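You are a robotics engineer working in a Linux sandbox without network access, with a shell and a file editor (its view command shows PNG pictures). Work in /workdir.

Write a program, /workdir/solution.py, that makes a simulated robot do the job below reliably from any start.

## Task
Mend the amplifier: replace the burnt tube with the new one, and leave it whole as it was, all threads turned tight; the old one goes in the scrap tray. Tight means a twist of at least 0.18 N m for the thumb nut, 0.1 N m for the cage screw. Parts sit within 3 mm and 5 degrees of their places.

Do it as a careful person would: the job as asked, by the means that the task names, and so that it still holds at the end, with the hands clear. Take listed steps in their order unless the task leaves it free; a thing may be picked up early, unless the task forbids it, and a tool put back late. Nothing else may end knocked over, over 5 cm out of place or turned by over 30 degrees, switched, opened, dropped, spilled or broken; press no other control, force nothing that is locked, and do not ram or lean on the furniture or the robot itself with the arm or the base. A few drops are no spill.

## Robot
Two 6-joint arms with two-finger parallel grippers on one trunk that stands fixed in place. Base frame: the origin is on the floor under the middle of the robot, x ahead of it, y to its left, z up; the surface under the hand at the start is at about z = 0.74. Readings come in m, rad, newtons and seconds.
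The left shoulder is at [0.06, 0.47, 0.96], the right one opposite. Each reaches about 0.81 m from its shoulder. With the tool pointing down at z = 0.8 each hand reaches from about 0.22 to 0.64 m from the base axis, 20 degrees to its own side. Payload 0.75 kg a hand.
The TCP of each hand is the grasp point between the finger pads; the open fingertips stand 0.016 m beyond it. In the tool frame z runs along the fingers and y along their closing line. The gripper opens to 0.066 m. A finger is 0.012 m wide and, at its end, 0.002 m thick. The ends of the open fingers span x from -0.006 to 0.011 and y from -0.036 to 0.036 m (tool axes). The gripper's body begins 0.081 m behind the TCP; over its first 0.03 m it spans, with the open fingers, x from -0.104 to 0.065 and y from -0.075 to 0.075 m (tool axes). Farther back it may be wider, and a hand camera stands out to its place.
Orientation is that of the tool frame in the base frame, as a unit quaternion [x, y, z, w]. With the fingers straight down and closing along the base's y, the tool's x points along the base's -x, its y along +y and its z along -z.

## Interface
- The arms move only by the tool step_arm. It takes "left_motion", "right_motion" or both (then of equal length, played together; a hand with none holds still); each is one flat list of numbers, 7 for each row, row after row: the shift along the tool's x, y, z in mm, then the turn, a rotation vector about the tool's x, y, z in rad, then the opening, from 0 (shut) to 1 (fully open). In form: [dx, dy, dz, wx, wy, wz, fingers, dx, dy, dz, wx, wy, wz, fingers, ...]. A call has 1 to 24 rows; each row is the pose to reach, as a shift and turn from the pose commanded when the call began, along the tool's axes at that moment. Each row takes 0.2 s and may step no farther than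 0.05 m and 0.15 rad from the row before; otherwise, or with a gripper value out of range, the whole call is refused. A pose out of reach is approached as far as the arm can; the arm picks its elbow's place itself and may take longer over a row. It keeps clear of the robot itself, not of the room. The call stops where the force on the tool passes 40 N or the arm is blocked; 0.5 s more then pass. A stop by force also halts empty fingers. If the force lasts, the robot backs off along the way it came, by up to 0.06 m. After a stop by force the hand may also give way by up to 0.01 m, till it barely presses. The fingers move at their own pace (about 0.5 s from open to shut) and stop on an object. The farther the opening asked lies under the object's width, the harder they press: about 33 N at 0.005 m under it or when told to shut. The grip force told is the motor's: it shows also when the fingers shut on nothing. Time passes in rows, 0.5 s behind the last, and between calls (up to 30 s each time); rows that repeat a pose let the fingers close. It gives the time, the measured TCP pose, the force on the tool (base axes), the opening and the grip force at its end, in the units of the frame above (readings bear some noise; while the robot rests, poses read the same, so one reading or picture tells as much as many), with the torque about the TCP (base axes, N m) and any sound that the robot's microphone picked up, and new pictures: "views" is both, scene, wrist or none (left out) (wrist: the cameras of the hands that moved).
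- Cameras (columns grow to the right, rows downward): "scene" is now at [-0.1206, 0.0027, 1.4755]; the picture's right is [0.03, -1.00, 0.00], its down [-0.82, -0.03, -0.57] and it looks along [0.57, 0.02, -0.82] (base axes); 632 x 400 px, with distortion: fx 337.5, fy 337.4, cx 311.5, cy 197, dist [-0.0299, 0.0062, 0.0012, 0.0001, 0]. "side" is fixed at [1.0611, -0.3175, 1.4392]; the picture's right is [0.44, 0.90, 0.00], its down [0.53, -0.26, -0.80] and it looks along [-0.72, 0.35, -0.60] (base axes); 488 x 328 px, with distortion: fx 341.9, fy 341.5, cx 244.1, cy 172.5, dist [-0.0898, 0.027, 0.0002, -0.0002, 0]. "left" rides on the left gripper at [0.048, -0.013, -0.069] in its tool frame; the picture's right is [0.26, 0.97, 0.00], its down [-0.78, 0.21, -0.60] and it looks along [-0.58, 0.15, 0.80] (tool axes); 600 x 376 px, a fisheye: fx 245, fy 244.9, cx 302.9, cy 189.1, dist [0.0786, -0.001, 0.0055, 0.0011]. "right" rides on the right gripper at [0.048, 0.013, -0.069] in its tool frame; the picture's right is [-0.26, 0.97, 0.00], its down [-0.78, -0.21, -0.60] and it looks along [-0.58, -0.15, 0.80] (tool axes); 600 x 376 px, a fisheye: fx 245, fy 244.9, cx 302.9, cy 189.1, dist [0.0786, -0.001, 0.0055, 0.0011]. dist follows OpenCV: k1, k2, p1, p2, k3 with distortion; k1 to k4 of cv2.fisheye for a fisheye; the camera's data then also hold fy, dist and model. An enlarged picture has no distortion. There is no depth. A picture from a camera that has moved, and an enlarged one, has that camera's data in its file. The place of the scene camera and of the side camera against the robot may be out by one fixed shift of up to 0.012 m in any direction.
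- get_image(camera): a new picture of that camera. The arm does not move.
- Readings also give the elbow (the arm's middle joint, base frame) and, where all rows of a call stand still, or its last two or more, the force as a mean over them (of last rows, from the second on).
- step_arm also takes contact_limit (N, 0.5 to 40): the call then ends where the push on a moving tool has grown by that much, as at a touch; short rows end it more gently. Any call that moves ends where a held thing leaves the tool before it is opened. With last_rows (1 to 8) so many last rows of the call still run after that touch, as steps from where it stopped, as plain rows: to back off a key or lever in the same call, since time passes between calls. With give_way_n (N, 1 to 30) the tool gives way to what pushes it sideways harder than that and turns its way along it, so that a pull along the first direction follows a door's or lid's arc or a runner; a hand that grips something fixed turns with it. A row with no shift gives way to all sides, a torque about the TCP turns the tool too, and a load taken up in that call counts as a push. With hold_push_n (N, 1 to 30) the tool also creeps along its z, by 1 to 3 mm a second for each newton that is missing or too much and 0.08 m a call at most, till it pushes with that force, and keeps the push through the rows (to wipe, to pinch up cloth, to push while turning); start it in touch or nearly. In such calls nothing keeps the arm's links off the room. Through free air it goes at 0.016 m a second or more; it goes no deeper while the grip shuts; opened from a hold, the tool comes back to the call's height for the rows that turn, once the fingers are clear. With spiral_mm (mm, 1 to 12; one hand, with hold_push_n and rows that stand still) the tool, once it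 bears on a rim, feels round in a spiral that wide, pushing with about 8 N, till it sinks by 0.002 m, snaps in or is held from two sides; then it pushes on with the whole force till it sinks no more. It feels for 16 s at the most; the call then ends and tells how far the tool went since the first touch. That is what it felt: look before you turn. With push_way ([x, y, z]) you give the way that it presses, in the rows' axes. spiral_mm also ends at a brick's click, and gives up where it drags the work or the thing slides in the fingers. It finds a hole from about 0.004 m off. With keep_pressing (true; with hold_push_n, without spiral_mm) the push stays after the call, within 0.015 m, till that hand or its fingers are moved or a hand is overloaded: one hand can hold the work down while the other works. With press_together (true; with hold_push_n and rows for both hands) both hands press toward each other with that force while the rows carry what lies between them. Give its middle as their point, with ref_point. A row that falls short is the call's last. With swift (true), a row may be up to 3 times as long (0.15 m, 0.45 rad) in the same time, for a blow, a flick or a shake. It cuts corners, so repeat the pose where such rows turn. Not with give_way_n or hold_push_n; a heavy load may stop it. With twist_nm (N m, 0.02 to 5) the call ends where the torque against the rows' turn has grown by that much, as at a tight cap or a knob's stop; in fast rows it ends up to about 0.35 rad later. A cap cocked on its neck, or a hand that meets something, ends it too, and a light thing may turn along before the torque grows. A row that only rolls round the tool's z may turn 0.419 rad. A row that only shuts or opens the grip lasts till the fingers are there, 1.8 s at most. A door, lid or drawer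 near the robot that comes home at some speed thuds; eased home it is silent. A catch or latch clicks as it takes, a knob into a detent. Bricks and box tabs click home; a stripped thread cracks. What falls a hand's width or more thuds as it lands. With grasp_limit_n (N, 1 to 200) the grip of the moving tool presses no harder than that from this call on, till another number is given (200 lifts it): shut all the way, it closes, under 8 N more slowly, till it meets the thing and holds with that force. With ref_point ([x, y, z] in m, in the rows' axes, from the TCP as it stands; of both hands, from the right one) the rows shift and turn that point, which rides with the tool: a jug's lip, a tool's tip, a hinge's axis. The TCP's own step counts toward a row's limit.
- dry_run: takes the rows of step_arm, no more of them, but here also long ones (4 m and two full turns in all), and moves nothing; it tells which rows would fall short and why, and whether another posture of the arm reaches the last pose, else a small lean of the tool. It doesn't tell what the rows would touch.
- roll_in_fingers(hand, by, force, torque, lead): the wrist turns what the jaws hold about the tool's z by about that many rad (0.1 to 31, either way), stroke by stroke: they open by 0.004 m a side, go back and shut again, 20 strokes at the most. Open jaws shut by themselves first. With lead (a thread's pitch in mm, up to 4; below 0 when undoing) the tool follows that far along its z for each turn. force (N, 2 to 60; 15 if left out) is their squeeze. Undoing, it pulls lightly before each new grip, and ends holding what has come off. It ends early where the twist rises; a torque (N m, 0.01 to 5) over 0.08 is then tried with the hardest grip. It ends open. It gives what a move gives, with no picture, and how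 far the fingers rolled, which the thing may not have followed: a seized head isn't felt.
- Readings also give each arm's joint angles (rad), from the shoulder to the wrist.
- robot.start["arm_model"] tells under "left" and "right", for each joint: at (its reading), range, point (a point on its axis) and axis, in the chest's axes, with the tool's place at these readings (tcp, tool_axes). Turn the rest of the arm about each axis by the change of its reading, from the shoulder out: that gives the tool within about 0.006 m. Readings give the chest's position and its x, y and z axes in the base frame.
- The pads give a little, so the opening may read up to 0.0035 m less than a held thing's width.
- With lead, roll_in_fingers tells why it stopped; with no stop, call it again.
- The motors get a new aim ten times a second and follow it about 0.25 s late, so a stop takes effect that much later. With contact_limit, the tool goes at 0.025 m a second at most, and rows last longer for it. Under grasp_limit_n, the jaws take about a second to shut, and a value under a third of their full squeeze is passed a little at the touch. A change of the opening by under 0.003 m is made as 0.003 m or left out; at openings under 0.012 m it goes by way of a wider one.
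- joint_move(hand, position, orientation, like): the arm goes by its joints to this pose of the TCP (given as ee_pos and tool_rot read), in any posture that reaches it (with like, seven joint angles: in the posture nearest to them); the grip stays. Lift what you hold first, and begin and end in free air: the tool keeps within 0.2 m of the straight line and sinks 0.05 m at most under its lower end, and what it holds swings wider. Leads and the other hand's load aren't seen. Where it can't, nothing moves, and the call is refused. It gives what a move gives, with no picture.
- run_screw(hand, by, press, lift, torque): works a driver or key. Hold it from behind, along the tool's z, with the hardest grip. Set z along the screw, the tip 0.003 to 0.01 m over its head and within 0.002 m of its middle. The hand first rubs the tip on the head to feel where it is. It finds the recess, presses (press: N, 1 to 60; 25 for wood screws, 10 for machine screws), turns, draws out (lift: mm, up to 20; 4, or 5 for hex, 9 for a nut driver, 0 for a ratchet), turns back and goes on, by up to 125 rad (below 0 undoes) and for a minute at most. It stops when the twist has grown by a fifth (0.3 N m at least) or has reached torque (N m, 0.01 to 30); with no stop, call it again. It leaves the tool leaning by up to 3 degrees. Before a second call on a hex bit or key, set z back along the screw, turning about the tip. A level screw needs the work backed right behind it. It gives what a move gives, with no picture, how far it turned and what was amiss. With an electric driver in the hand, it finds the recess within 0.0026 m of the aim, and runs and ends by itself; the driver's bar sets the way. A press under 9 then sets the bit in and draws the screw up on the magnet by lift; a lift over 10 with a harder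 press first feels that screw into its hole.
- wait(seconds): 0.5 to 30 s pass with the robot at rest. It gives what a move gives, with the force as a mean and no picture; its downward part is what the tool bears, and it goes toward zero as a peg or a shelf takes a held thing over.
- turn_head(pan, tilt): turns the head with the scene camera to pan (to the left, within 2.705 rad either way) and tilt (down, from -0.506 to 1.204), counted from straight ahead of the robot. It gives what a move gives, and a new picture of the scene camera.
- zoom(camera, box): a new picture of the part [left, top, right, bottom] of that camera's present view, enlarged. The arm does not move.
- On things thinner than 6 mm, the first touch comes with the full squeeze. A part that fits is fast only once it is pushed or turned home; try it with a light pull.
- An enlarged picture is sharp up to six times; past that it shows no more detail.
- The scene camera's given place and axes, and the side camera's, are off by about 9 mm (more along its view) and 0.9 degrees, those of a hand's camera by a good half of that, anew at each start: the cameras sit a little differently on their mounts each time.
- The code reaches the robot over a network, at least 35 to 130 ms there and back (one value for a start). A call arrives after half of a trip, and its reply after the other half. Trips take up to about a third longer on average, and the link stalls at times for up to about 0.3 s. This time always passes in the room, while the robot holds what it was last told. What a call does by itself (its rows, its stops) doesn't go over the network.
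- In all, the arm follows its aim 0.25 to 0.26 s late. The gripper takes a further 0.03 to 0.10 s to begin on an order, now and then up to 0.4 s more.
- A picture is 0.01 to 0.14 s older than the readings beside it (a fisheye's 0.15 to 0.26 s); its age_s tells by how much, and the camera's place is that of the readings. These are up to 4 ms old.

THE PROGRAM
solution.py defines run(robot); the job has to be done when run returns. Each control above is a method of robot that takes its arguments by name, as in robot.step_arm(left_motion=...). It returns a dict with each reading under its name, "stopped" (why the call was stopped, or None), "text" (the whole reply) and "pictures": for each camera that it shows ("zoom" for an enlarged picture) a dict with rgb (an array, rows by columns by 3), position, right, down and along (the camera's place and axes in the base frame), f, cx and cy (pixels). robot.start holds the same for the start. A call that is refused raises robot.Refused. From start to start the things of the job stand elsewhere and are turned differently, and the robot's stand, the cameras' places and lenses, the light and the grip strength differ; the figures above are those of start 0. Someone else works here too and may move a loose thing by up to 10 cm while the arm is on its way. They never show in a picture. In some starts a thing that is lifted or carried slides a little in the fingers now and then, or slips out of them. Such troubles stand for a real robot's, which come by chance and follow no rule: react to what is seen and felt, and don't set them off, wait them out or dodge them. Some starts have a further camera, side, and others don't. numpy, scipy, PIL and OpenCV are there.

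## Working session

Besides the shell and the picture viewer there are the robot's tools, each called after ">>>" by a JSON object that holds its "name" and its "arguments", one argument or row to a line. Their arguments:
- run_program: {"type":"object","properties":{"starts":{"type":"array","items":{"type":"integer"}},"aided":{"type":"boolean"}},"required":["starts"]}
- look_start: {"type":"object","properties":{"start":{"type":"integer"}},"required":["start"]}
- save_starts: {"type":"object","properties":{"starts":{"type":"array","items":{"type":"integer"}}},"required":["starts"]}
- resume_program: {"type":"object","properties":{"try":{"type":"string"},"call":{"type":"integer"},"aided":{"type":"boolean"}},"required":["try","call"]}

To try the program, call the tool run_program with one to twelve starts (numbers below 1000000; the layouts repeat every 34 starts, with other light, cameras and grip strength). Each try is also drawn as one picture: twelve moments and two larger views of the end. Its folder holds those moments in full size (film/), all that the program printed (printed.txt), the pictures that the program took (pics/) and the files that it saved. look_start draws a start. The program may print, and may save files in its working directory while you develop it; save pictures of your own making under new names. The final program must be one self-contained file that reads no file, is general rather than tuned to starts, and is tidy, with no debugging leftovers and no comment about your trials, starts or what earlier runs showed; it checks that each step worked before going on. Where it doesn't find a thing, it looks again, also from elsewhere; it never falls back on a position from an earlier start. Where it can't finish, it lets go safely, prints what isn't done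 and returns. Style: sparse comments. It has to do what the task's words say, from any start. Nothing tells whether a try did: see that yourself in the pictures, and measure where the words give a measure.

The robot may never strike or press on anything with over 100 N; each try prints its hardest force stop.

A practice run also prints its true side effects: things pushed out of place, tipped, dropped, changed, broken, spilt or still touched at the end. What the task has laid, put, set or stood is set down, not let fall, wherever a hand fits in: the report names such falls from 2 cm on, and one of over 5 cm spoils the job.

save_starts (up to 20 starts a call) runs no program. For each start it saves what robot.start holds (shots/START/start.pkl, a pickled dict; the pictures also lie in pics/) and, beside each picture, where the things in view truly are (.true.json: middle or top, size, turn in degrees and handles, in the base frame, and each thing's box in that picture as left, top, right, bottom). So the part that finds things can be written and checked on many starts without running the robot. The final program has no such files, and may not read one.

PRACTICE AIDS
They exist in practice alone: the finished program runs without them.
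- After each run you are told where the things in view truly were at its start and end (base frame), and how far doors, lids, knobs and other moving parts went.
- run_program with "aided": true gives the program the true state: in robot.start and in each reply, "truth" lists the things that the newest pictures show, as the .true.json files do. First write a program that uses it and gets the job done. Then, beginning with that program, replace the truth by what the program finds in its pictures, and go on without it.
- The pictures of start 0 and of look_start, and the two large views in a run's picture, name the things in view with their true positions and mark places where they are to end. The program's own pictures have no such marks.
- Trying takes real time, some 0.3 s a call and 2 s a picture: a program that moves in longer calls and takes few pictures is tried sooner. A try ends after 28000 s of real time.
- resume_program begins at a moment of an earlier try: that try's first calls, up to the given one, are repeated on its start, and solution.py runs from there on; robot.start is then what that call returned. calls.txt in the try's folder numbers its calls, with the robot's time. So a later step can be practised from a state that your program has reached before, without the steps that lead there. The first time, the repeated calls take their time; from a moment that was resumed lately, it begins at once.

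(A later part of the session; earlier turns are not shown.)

```bash
cd /workdir && wc -l src/*.py && cat src/a_geom.py src/b_arm.py
```

```text
  276 src/a_geom.py
  387 src/b_arm.py
   76 src/c_calib.py
  121 src/d_fit.py
   97 src/d_parts.py
  161 src/e_find.py
  104 src/f_thread.py
  817 src/g_job.py
   12 src/h_run.py
 2051 total
"""Swap the burnt tube of a caged amplifier with two light arms and their cameras."""
import re
from dataclasses import dataclass
from functools import cached_property, partial

import cv2
import numpy as np
from scipy import ndimage
from scipy.optimize import least_squares
from scipy.spatial.transform import Rotation

MM = 0.001
X, Y, Z = np.eye(3)
DOWN = np.diag([-1.0, 1.0, -1.0])


class Trouble(Exception):
    """A step that did not work."""


class Lost(Trouble):
    """A held thing is no longer in the fingers; the cell keeps where that happened."""

    def __init__(self, arm):
        super().__init__(f'something has slipped out of the {arm.side} hand')
        arm.cell.fallen, arm.held = arm.pose @ arm.held, None


# ---------------------------------------------------------------- geometry

def rot(v):
    return cv2.Rodrigues(np.asarray(v, float))[0]


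def rotvec(R):
    return Rotation.from_matrix(R).as_rotvec()


def frame(R=np.eye(3), p=(0, 0, 0)):
    M = np.eye(4)
    M[:3, :3], M[:3, 3] = R, p
    return M


def shift(x, y, z):
    return frame(p=(x, y, z))


def inv(M):
    return frame(M[:3, :3].T, -M[:3, :3].T @ M[:3, 3])


def apply(M, points):
    return np.asarray(points, float) @ M[:3, :3].T + M[:3, 3]


def unit(v):
    v = np.asarray(v, float)
    return v / (np.linalg.norm(v, axis=-1, keepdims=True) + 1e-12)


def norm(v):
    return np.linalg.norm(v, axis=-1)


def wrap(angle, period=2 * np.pi):
    return (angle + period / 2) % period - period / 2


def square_up(R):
    u, _, vt = np.linalg.svd(R)
    return u @ vt


def moved(M, step):
    return frame(M[:3, :3], M[:3, 3] + step)


def nudged(M, twist):
    """M shifted by twist[:3] and turned about its own origin by twist[3:], in base axes."""
    return frame(rot(twist[3:]) @ M[:3, :3], M[:3, 3] + twist[:3])


def gap(A, B):
    """The twist that takes A to B."""
    return np.r_[B[:3, 3] - A[:3, 3], rotvec(B[:3, :3] @ A[:3, :3].T)]


def about(point, turn):
    R = rot(turn)
    return frame(R, point - R @ point)


def swing(a, b):
    """The shortest rotation vector that takes direction a to direction b."""
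    a, b = unit(a), unit(b)
    c = np.cross(a, b)
    return unit(c) * np.arctan2(norm(c), a @ b)


def heading(v):
    return np.arctan2(v[1], v[0])


def level(angle):
    return np.array([np.cos(angle), np.sin(angle), 0.0])


def flat_pose(x, y, z, yaw):
    return frame(rot(Z * yaw), (x, y, z))


def down(yaw=0.0, lean=(0, 0, 0)):
    return rot(lean) @ rot(Z * yaw) @ DOWN


def spun(pose, way):
    """The pose turned about its own z till its y is nearest to a direction."""
    return pose @ frame(rot(Z * (heading(way @ pose[:3, :3]) - np.pi / 2)))


def meet(origins, directions):
    """The point nearest to a set of rays."""
    A = np.eye(3) - directions[:, :, None] * directions[:, None, :]
    return np.linalg.solve(A.sum(0) + 1e-9 * np.eye(3), np.einsum('nij,nj->i', A, origins))


# ---------------------------------------------------------------- the hand's shape

OPEN = 0.066
TIP = 0.0162
TIPS = Z * TIP


def finger_section(z, opening):
    """The bounds in x and |y| of a wedge-shaped finger at a tool z."""
    up = TIP - z
    return (-0.0019 - 0.42 * up, 0.0082 + 0.25 * up + 0.3 * np.maximum(up - 0.05, 0),
            opening / 2 + 0.08 * up, opening / 2 + 0.002 + 0.48 * up)


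def in_fingers(points, opening, margin=0.6 * MM):
    x, y, z = np.moveaxis(points, -1, 0)
    back, front, inner, outer = finger_section(z, opening)
    return ((z < TIP + margin) & (x > back - margin) & (x < front + margin)
            & (np.abs(y) > inner - margin) & (np.abs(y) < outer + margin))


def hand_points(opening):
    """Points on the fingers, the camera and the gripper's body, in tool axes."""
    points = []
    for z in np.r_[np.arange(TIP, -0.03, -0.005), np.arange(-0.036, -0.081, -0.011)]:
        back, front, inner, outer = finger_section(z, opening)
        points += [(x, s * y, z) for x in np.linspace(back, front, 5) for y in (inner, (inner + outer) / 2, outer) for s in (1, -1)]
    points += [(x, y, z) for x in np.linspace(-0.104, 0.065, 14) for y in np.linspace(-0.075, 0.075, 13) for z in (-0.081, -0.111)]
    points += [(0.048 + 0.8 * d, y, -0.069 + 0.6 * d) for d in (-0.02, 0, 0.02) for y in np.linspace(-0.033, 0.033, 7)]
    return np.array(points)


def box(pose, size, middle):
    """A box whose size and middle are given in mm in the axes of a pose."""
    return pose @ shift(*np.multiply(middle, MM)), np.multiply(size, MM / 2)


def clearance(points, boxes):
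    nearest = 1.0
    for pose, half in boxes:
        out = np.abs(apply(inv(pose), points)) - half
        nearest = min(nearest, (norm(out.clip(0)) + out.max(1).clip(None, 0)).min())
    return nearest


# ---------------------------------------------------------------- pictures

class View:
    """A picture with its lens; the owner turns the told camera pose into the true one."""

    tube = None

    def __init__(self, picture, owner=None):
        self.rgb = picture['rgb']
        self.size = np.array(self.rgb.shape[1::-1])
        self.focal = np.array([picture['f'], picture.get('fy', picture['f'])])
        self.centre = np.array([picture['cx'], picture['cy']])
        self.model, self.dist = picture.get('model'), picture.get('dist')
        axes = np.array([picture['right'], picture['down'], picture['along']]).T
        self.told = frame(square_up(axes), picture['position'])
        self.owner = owner
        if owner:
            self.joints, self.opening = owner.q.copy(), owner.width
        self.cache = {}
        self.update()

    def update(self):
        self.pose = self.owner.camera_pose(self) if self.owner else self.told
        self.eye = self.pose[:3, 3]
        self.tool = self.owner.pose_at(self.joints) if self.owner else None

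    @property
    def grey(self):
        return cv2.cvtColor(self.rgb, cv2.COLOR_RGB2GRAY).astype(np.float32)

    def hides(self, points):
        """Which points the camera's own fingers, or a tube in them, stand in front of."""
        if self.tool is None:
            return np.zeros(len(points), bool)
        eye, points = apply(inv(self.tool), self.eye), apply(inv(self.tool), points)
        way = points - eye
        share = np.minimum(np.linspace(0.03, 0.16, 44) / norm(way)[:, None], 0.99)
        samples = eye + way[:, None] * share[..., None]
        hidden = in_fingers(samples, self.opening)
        if self.tube is not None:
            samples = apply(inv(self.tube), samples)
            hidden |= (norm(samples[..., :2]) < 0.018) & (np.abs(samples[..., 2] - 0.031) < 0.046)
        return hidden.any(1)

    @cached_property
    def fingers(self):
        """A mask of the pixels that show the camera's own fingers."""
        width, height = self.size
        if self.tool is None:
            return np.zeros((height, width), np.uint8)
        uv = np.stack(np.meshgrid(np.arange(3, width, 6), np.arange(3, height, 6)), -1)
        mask = self.hides(self.eye + self.rays(uv).reshape(-1, 3)).reshape(uv.shape[:2]).astype(np.uint8)
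        return cv2.resize(cv2.dilate(mask, np.ones((3, 3))), (width, height), interpolation=cv2.INTER_NEAREST)

    def lens(self, P):
        k = self.dist
        if self.model == 'fisheye':
            r = np.hypot(P[..., 0], P[..., 1]) + 1e-12
            t = np.arctan2(r, P[..., 2])
            xy = P[..., :2] * (t * np.polyval([*k[::-1], 1], t * t) / r)[..., None]
        else:
            xy = P[..., :2] / np.maximum(P[..., 2:], 1e-4)
            if self.model == 'radial':
                x, y = xy[..., 0], xy[..., 1]
                r2 = np.minimum(x * x + y * y, 2.5)
                s = 1 + r2 * (k[0] + r2 * (k[1] + r2 * k[4]))
                xy = np.stack([x * s + 2 * k[2] * x * y + k[3] * (r2 + 2 * x * x),
                               y * s + k[2] * (r2 + 2 * y * y) + 2 * k[3] * x * y], -1)
        return xy * self.focal + self.centre

    def bearings(self, uv):
        uv = np.asarray(uv, float)
        xy = (uv - self.centre) / self.focal
        if self.model == 'fisheye':
            t = np.linspace(0, 1.7, 600)
            t = np.interp(norm(xy), t * np.polyval([*self.dist[::-1], 1], t * t), t)[..., None]
            return np.concatenate([unit(xy) * np.sin(t), np.cos(t)], -1)
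        P = np.concatenate([xy, np.ones_like(xy[..., :1])], -1)
        for _ in range(8 if self.model else 0):
            P[..., :2] += (uv - self.lens(P)) / self.focal
        return unit(P)

    def project(self, points):
        return self.lens((np.asarray(points, float) - self.eye) @ self.pose[:3, :3])

    def rays(self, uv):
        return self.bearings(uv) @ self.pose[:3, :3].T

    def on_plane(self, uv, z):
        d = self.rays(uv)
        return self.eye + d * ((z - self.eye[2]) / d[..., 2:])

    def inside(self, uv, margin=2):
        ok = np.all((uv >= margin) & (uv <= self.size - 1 - margin), axis=-1)
        if self.model == 'fisheye':
            ok &= norm(uv - self.centre) < 0.49 * self.size[0] - margin
        return ok

    def sample(self, image, uv):
        flat = np.asarray(uv, np.float32).reshape(-1, 2)
        count = len(flat)
        flat = np.concatenate([flat, np.zeros((-count % 512 + 512, 2), np.float32)]).reshape(-1, 512, 2)
        out = cv2.remap(image, flat, None, cv2.INTER_LINEAR, borderMode=cv2.BORDER_REPLICATE)
        return out.reshape(-1, *image.shape[2:])[:count].reshape(*np.shape(uv)[:-1], *image.shape[2:])


# ---------------------------------------------------------------- arms

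JOINTS = [0, 1, 3, 4, 5, 6]
BAND = np.array([2.2, 15.5, 6.5, 2.0, 3.0, 2.5]) * MM       # half the dead band of each joint, rad
STIFFNESS = np.array([52.0, 125.0, 220.0, 20.0, 55.0, 10.0])  # N m per rad


class Chain:
    """Kinematics of one arm."""

    def __init__(self, start, side):
        model = start['arm_model'][side]
        chest = frame(np.array(start['chest axes']).T, start['chest position'])
        self.zero = np.array(model['at'])[JOINTS]
        self.points = apply(chest, np.array(model['point'])[JOINTS])
        self.axes = unit(np.array(model['axis'])[JOINTS] @ chest[:3, :3].T)
        self.tool = chest @ frame(square_up(np.array(model['tool_axes']).T), model['tcp'])
        self.low, self.high = np.array(model['range'])[JOINTS].T
        upper, fore = self.points[2] - self.points[1], self.points[4] - self.points[2]
        self.straight = self.zero[2] - swing(upper, fore) @ self.axes[2]
        self.spin = np.sign(self.axes[5] @ self.tool[:3, 2])

    def links(self, q):
        M, points, axes = np.eye(4), [], []
        for point, axis, turn in zip(self.points, self.axes, q - self.zero):
            points.append(apply(M, point))
            axes.append(M[:3, :3] @ axis)
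            M = M @ about(point, axis * turn)
        return M @ self.tool, np.array(points), np.array(axes)

    def forward(self, q):
        return self.links(q)[0]

    def jacobian(self, q):
        M, points, axes = self.links(q)
        return M, np.vstack([np.cross(axes, M[:3, 3] - points).T, axes.T])

    def solve(self, pose, q):
        q = np.array(q, float)
        for _ in range(40):
            M, J = self.jacobian(q)
            error = gap(M, pose)
            if np.abs(error).max() < 1e-6:
                return q
            step = np.linalg.solve(J.T @ J + 1e-6 * np.eye(6), J.T @ error)
            q += step / max(1, np.abs(step).max() / 0.3)
            q[2] = max(q[2], self.straight + 0.02)
        return None

    def guess(self, pose):
        """Joints for a pose, elbow up and wrist bent down; None if out of reach."""
        _, points, _ = self.links(self.zero)
        wrist = apply(pose, apply(inv(self.tool), points[4]))
        q = np.array([self.zero[0], 0.3, 1.2, 0.0, 1.4, 0.0])
        q[0] += wrap(heading(wrist - points[1]) - heading(points[4] - points[1])) * self.axes[0, 2]
        M = self.forward(q)
        tilt = rot(swing(M[:3, 2], pose[:3, 2])) @ M[:3, :3]
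        q[5] = rotvec(pose[:3, :3] @ tilt.T) @ pose[:3, 2] * self.spin
        q = self.solve(pose, q)
        if q is not None:
            q[5] = wrap(q[5])
        return q

    def margin(self, q):
        if q is None:
            return -1.0
        return min((q - self.low).min(), (self.high - q).min(), q[2] - self.straight - 0.12, q[4] - 0.2)


class Arm:
    """One arm. Joint values are those that are read; poses are true ones."""

    def __init__(self, cell, side):
        self.cell, self.side = cell, side
        self.sign = 1 if side == 'left' else -1
        self.chain = Chain(cell.robot.start, side)
        self.errors = np.zeros(12)
        self.grip, self.held = 1.0, None
        self.load, self.bias, self.lead = np.zeros(3), np.zeros(3), np.zeros(6)
        self.read(cell.robot.start)
        self.aim, self.adrift = self.q.copy(), True
        self.lens = View(cell.robot.start['pictures'][side])
        self.eye = inv(self.chain.tool) @ self.lens.told

    def read(self, reply):
        get = lambda name: np.array(reply[f'{self.side}_{name}'], float)
        q = get('joint angles')[JOINTS]
        M, J = self.chain.jacobian(q)
        told = frame(Rotation.from_quat(get('tool_rot')).as_matrix(), get('ee_pos'))
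        weight = np.array([1 / 0.0001] * 3 + [1 / 0.0007] * 3)
        A = np.vstack([J * weight[:, None], np.eye(6) / 0.0008])
        self.q = q + np.linalg.lstsq(A, np.r_[gap(M, told) * weight, np.zeros(6)], rcond=None)[0]
        self.width, self.squeeze = float(get('gripper_width')), float(get('grip_force'))
        self.force, self.moment = get('ft_force'), get('moment')

    def pose_at(self, q):
        return self.chain.forward(q + self.errors[:6])

    @property
    def pose(self):
        return self.pose_at(self.q)

    @property
    def mount(self):
        return self.eye @ frame(rot(self.errors[9:]), self.errors[6:9])

    def camera_pose(self, view):
        correction = self.pose_at(view.joints) @ inv(self.chain.forward(view.joints))
        return correction @ view.told @ frame(rot(self.errors[9:]), self.errors[6:9])

    def joints_for(self, pose, near=None):
        q = self.chain.guess(pose) if near is None else self.chain.solve(pose, near + self.errors[:6])
        return None if q is None else q - self.errors[:6]

    def reaches(self, pose, margin=0.1):
        return self.chain.margin(self.joints_for(pose)) > margin

    def bend(self, pose):
        """How far the elbow is from straight at a pose."""
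        q = self.joints_for(pose)
        return 0.0 if q is None else q[2] - self.chain.straight

    def allowed(self, pose):
        """Whether the robot lets the hand down to a pose, or would meet itself there."""
        high, low = (self.joints_for(M) for M in (self.raised(pose, 0.15), moved(pose, (-0.004, 0, -0.008))))
        if high is None or low is None:
            return False
        path = [*np.linspace(self.aim, high, 9)[1:], *np.linspace(high, low, 4)[1:]]
        rows = np.reshape(self.rows(path, 0.8), (-1, 7))
        for before, row in zip(rows, rows[1:]):
            row[3:6] = min(row[3:6], row[3:6] - 2 * np.pi * unit(row[3:6]), key=lambda turn: norm(turn - before[3:6]))
        return 'would meet' not in self.cell.call('dry_run', **{f'{self.side}_motion': rows.ravel().tolist()})['text']

    def leaned(self, pose, bend=0.36):
        """The pose, leaning about its fingertips as little as brings it into reach."""
        tips = apply(pose, TIPS)
        away = np.cross(-Z, unit((tips - self.chain.points[1]) * [1, 1, 0]))
        works = lambda lean: self.bend(about(tips, away * lean) @ pose) > bend
        low, high = 0.0, 0.0 if works(0) else 1.0
        while high - low > 0.003:
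            low, high = (low, (low + high) / 2) if works((low + high) / 2) else ((low + high) / 2, high)
        return about(tips, away * high) @ pose

    def raised(self, pose, height):
        return self.leaned(moved(pose, Z * height), 0.22)

    def over(self, tips, roll):
        """An upright hand with its fingertips at a point and its last joint at roll."""
        return self.rolled(self.leaned(frame(DOWN, tips + TIPS), 0.55), roll)

    def rolled(self, pose, roll):
        """The pose turned about its z so that the last joint stands at roll."""
        q = self.joints_for(pose)
        if q is None:
            raise Trouble(f'the {self.side} hand cannot reach {pose[:3, 3].round(3)}')
        return self.pose_at(np.r_[q[:5], roll])

    def rolling(self, aim, to, step=0.41):
        return [np.r_[aim[:5], t] for t in np.linspace(aim[5], to, int(abs(to - aim[5]) / step) + 2)[1:]]

    def roll(self, to, step=0.41, **options):
        self.cell.play({self: self.rolling(self.aim, to, step)}, **options)

    def rows(self, aims, grips):
        back, out = inv(self.chain.forward(self.aim)), []
        for q, grip in zip(aims, np.broadcast_to(grips, len(aims))):
            M = back @ self.chain.forward(q)
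            out += [*(M[:3, 3] / MM), *rotvec(M[:3, :3]), grip]
        return [float(v) for v in out]

    def sag(self, q, load=None, point=(0, 0, 0)):
        """How far the aim lies off the joints at rest while the tool exerts a force."""
        M, points, axes = self.chain.links(q + self.errors[:6])
        hand = (points[4] + M[:3, 3]) / 2
        lever = lambda j, at: np.cross(at - points[j], -Z) @ axes[j]
        sag = -np.array([0, 0.033 * (lever(1, points[2]) + lever(1, hand)), 0.02 * lever(2, hand),
                         0.06 * lever(3, hand), 0.03 * lever(4, hand), 0])
        load = self.load if load is None else self.load + load
        return sag + np.cross(axes, apply(M, point) - points) @ load / STIFFNESS

    def led(self, path):
        """Aims that lead the joints along a path through their friction."""
        aims, last, lead = [], self.q, np.clip(self.aim - self.q - self.sag(self.q), -BAND, BAND)
        for q in path:
            lead = np.clip(lead + 4 * (q - last), -BAND, BAND)
            aims.append(q + self.sag(q) + lead)
            last = q
        return aims

    def need(self, pose):
        q = self.joints_for(pose)
        if self.chain.margin(q) < 0:
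            raise Trouble(f'the {self.side} hand cannot reach {pose[:3, 3].round(3)}')
        return q

    def above(self, pose, height, point=TIPS):
        """The pose with a point of the tool raised, leaning a little so that shoulder and elbow both rise."""
        q, goal = self.need(pose), apply(pose, point) + Z * height
        tangent = unit(np.cross(Z, goal - self.chain.points[1]))
        axes = np.array([Z, np.cross(tangent, Z)])
        q[2] = max(q[2] - 1.5 * height, min(q[2], self.chain.straight + 0.2))
        for _ in range(4):
            M, J = self.chain.jacobian(q + self.errors[:6])
            J[:3] += np.cross(J[3:].T, M[:3, :3] @ point).T
            error = np.r_[goal - apply(M, point), axes @ gap(M, pose)[3:]]
            q[[0, 1, 3, 4, 5]] += np.linalg.solve(np.vstack([J[:3], axes @ J[3:]])[:, [0, 1, 3, 4, 5]], error)
        return self.pose_at(q)

    def aim_for(self, pose):
        q = self.need(moved(pose, self.bias))
        return q + self.sag(q) + self.lead

    def place(self, pose, point=TIPS, height=0.014):
        """Come down to a pose from a little way up, each joint from a fixed side, and learn from the miss."""
        if self.adrift:
            self.go(self.above(self.pose, height, point))
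            self.cell.anchor(self, self.q + self.sag(self.q))
        run = self.need(self.above(pose, height, point)) - self.need(pose)
        J = self.chain.jacobian(self.q)[1]
        run[[0, 3]] += np.where(np.abs(run[[0, 3]]) < 0.004, [0.005, -0.005 * np.sign(J[:3, 0] @ J[:3, 3])], 0)
        self.lead = np.clip(-4 * run, -BAND, BAND)
        goal = self.aim_for(pose)
        start = goal + run - 2 * self.lead
        path = self.between(self.aim, np.r_[start[:5], self.aim[5]])
        path += [path[-1]] + self.rolling(path[-1], start[5])
        self.drive(path + self.between(start, goal, 0.02), hold=1)
        miss = apply(pose, point) - apply(self.pose, point)
        if not self.adrift:
            self.bias = np.clip(self.bias + miss * np.interp(np.abs(miss), [0.5 * MM, 2 * MM], [0.4, 0.9]), -0.015, 0.015)
        return miss

    def hover(self, pose, height=0.0, point=TIPS, within=0.9 * MM, upright=0.6):
        """Place the hand till the miss is small; upright is the weight of a miss in height."""
        last = 0.0
        for _ in range(7):
            miss = self.place(self.above(pose, height, point), point)
            rests = max(miss[2], last) < -MM and abs(miss[2] - last) < 0.3 * MM
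            if rests or norm(miss * [1, 1, upright]) < within:
                return
            last = miss[2]

    def lower(self, pose, beyond=0.0, point=TIPS, step=3 * MM):
        """Go on down from a hover, aiming beyond a pose; tells how far above the pose the hand has stayed."""
        self.drive(self.between(self.aim, self.aim_for(self.above(pose, -beyond, point)), step), hold=1)
        return self.height(point) - apply(pose, point)[2]

    def feel_in(self, force=8):
        """Press down and feel round in a spiral till the held thing sinks."""
        self.cell.play({self: [self.aim] * 2}, hold_push_n=force, spiral_mm=4, push_way=(-self.pose[2, :3]).tolist())
        self.aim, self.adrift = self.q.copy(), True

    def height(self, point=TIPS):
        return apply(self.pose, point)[2]

    def bear(self, force, point=TIPS):
        """The aim at which the hand stays where it is and pushes down with a force (up, below zero)."""
        way = -np.sign(self.chain.jacobian(self.q)[1][2]) * [0, 1, 1, 0, 0, 0]
        return self.q + self.sag(self.q, -Z * force, point) + way * BAND * np.clip(force / 2, -1, 1)

    def push(self, force, point=TIPS, hold=0):
        self.cell.play({self: self.between(self.aim, self.bear(force, point), 0.008, 0.04)}, hold=hold)

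    def route(self, *poses, step=0.03, turn=0.12):
        path, last = [], self.q
        for pose in poses:
            q = self.need(pose)
            path += self.between(last, q, step, turn)
            last = q
        path = self.led(path)
        return self.between(self.aim, path[0], 0.035, 0.13) + path[1:]

    def drive(self, path, hold=0):
        """Play aims that have to be followed to their end."""
        for _ in range(5):
            row = self.cell.play({self: path}, hold)
            if not self.cell.cut:
                return
            # Near full stretch the joints' friction alone can read as a blow.
            if self.q[2] - self.chain.straight > 0.75:
                break
            rest = path[min(row, len(path)) - 1:]
            path = self.between(self.aim, rest[0]) + rest[1:]
        raise Trouble(self.cell.cut)

    def go(self, *poses, step=0.03, hold=0):
        self.drive(self.route(*poses, step=step), hold)

    def travel(self, pose, over, step=0.03, hold=0):
        """Up, across with the fingertips no lower than over, and down."""
        stops = [self.raised(M, over - apply(M, TIPS)[2]) for M in (self.pose, pose) if apply(M, TIPS)[2] < over - 0.003]
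        if self.adrift:
            if self.height() < over - 0.003:
                self.go(stops.pop(0), step=step)
            self.cell.anchor(self, self.q + self.sag(self.q))
        if norm((pose - self.pose)[:3, 3]) > 0.1:
            self.bias = np.zeros(3)
        self.go(*stops, pose, step=step, hold=hold)

    def set_grip(self, width):
        self.grip = float(np.clip(width / OPEN, 0, 1))
        if width:
            self.load, self.held = np.zeros(3), None
        self.cell.play({self: [self.aim]})

    def let_go(self, opening, height=0.04):
        self.set_grip(opening)
        self.go(self.above(self.pose, height), step=0.012)

    def holds(self, width):
        """Whether the fingers are shut on something of about that width."""
        return self.squeeze > 5 and width - 4 * MM < self.width < width + 2 * MM

    def between(self, a, b, step=0.03, turn=0.12):
        """Joint values along the straight line from joints a to joints b."""
        A, B = self.chain.forward(a), self.chain.forward(b)
        count = max(norm(B[:3, 3] - A[:3, 3]) / step, np.abs(b - a).max() / turn, 1)
        while True:
            path, last = [], A
            for t in np.linspace(0, 1, int(np.ceil(count)) + 1)[1:]:
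                q = a + (b - a) * t
                line = frame(self.chain.forward(q)[:3, :3], A[:3, 3] + (B[:3, 3] - A[:3, 3]) * t)
                exact = self.chain.solve(line, q)
                path.append(exact if self.chain.margin(exact) > 0 else q)
            poses = [A] + [self.chain.forward(q) for q in path]
            steps = np.array([gap(P, Q) for P, Q in zip(poses, poses[1:])])
            if norm(steps[:, :3]).max() < 0.04 and norm(steps[:, 3:]).max() < 0.135:
                return path
            count *= 1.25


class Cell:
    """The robot: both arms and the head camera."""

    def __init__(self, robot):
        self.robot, self.cut, self.snapped, self.fallen = robot, '', False, None
        self.arms = self.left, self.right = Arm(self, 'left'), Arm(self, 'right')
        self.head = View(robot.start['pictures']['scene'])

    def call(self, name, **arguments):
        reply = getattr(self.robot, name)(**arguments)
        if 'left_ee_pos' in reply:
            self.snapped |= any(line.startswith('heard') and 'snap' in line for line in reply['text'].splitlines())
            for arm in self.arms:
                arm.read(reply)
        return reply

    def play(self, paths, hold=0, **options):
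        """Send joint aims to one or both arms; tells the number of the last row that was begun."""
        length = max(len(p) for p in paths.values()) + hold
        paths = {arm: list(p) + [p[-1]] * (length - len(p)) for arm, p in paths.items()}
        for i in range(0, length, 24):
            rows = {f'{arm.side}_motion': arm.rows(p[i:i + 24], arm.grip) for arm, p in paths.items()}
            reply = self.call('step_arm', **rows, **options)
            self.cut = (reply['stopped'] or 'out of reach' * ('out of reach' in reply['text'])).split(';')[0]
            for arm, p in paths.items():
                arm.aim = arm.q.copy() if self.cut else p[i:i + 24][-1].copy()
                arm.adrift |= bool(self.cut)
            for arm in self.arms:
                if arm.held is not None and (arm.width < 0.004 or f'({arm.side} hand): the held thing left' in self.cut):
                    raise Lost(arm)
            if self.cut:
                return i + int(row[1] if (row := re.search(r'row (\d+)', self.cut)) else 1)
        return length

    def anchor(self, arm, q):
        """Give the arm an absolute aim, so that the aim is known again."""
        M = arm.chain.forward(q)
        self.call('joint_move', hand=arm.side, position=M[:3, 3].tolist(),
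                  orientation=Rotation.from_matrix(M[:3, :3]).as_quat().tolist(), like=np.insert(q, 2, 0).tolist())
        arm.aim, arm.adrift = q.copy(), False

    def look(self, arm):
        view = View(self.call('get_image', camera=arm.side)['pictures'][arm.side], arm)
        view.tube = arm.held
        return view

    def zoom(self, arm, points, radius=0.0):
        """An enlarged picture, by a hand or else by the head, that holds balls of a radius round the points."""
        lens, eye, camera = (arm.lens, arm.pose @ arm.mount, arm.side) if arm else (self.head, self.head.pose, 'scene')
        points = np.atleast_2d(points)[:, None] + radius * np.vstack([eye[:3, :2].T, -eye[:3, :2].T])
        uv = lens.lens(apply(inv(eye), points.reshape(-1, 3)))
        low, high = np.clip(uv.min(0), 0, lens.size - 30), np.clip(uv.max(0), 30, lens.size)
        high = np.maximum(high, low + 30)
        reply = self.call('zoom', camera=camera, box=[int(v) for v in (*low, *high)])
        return View(reply['pictures']['zoom'], arm)
```

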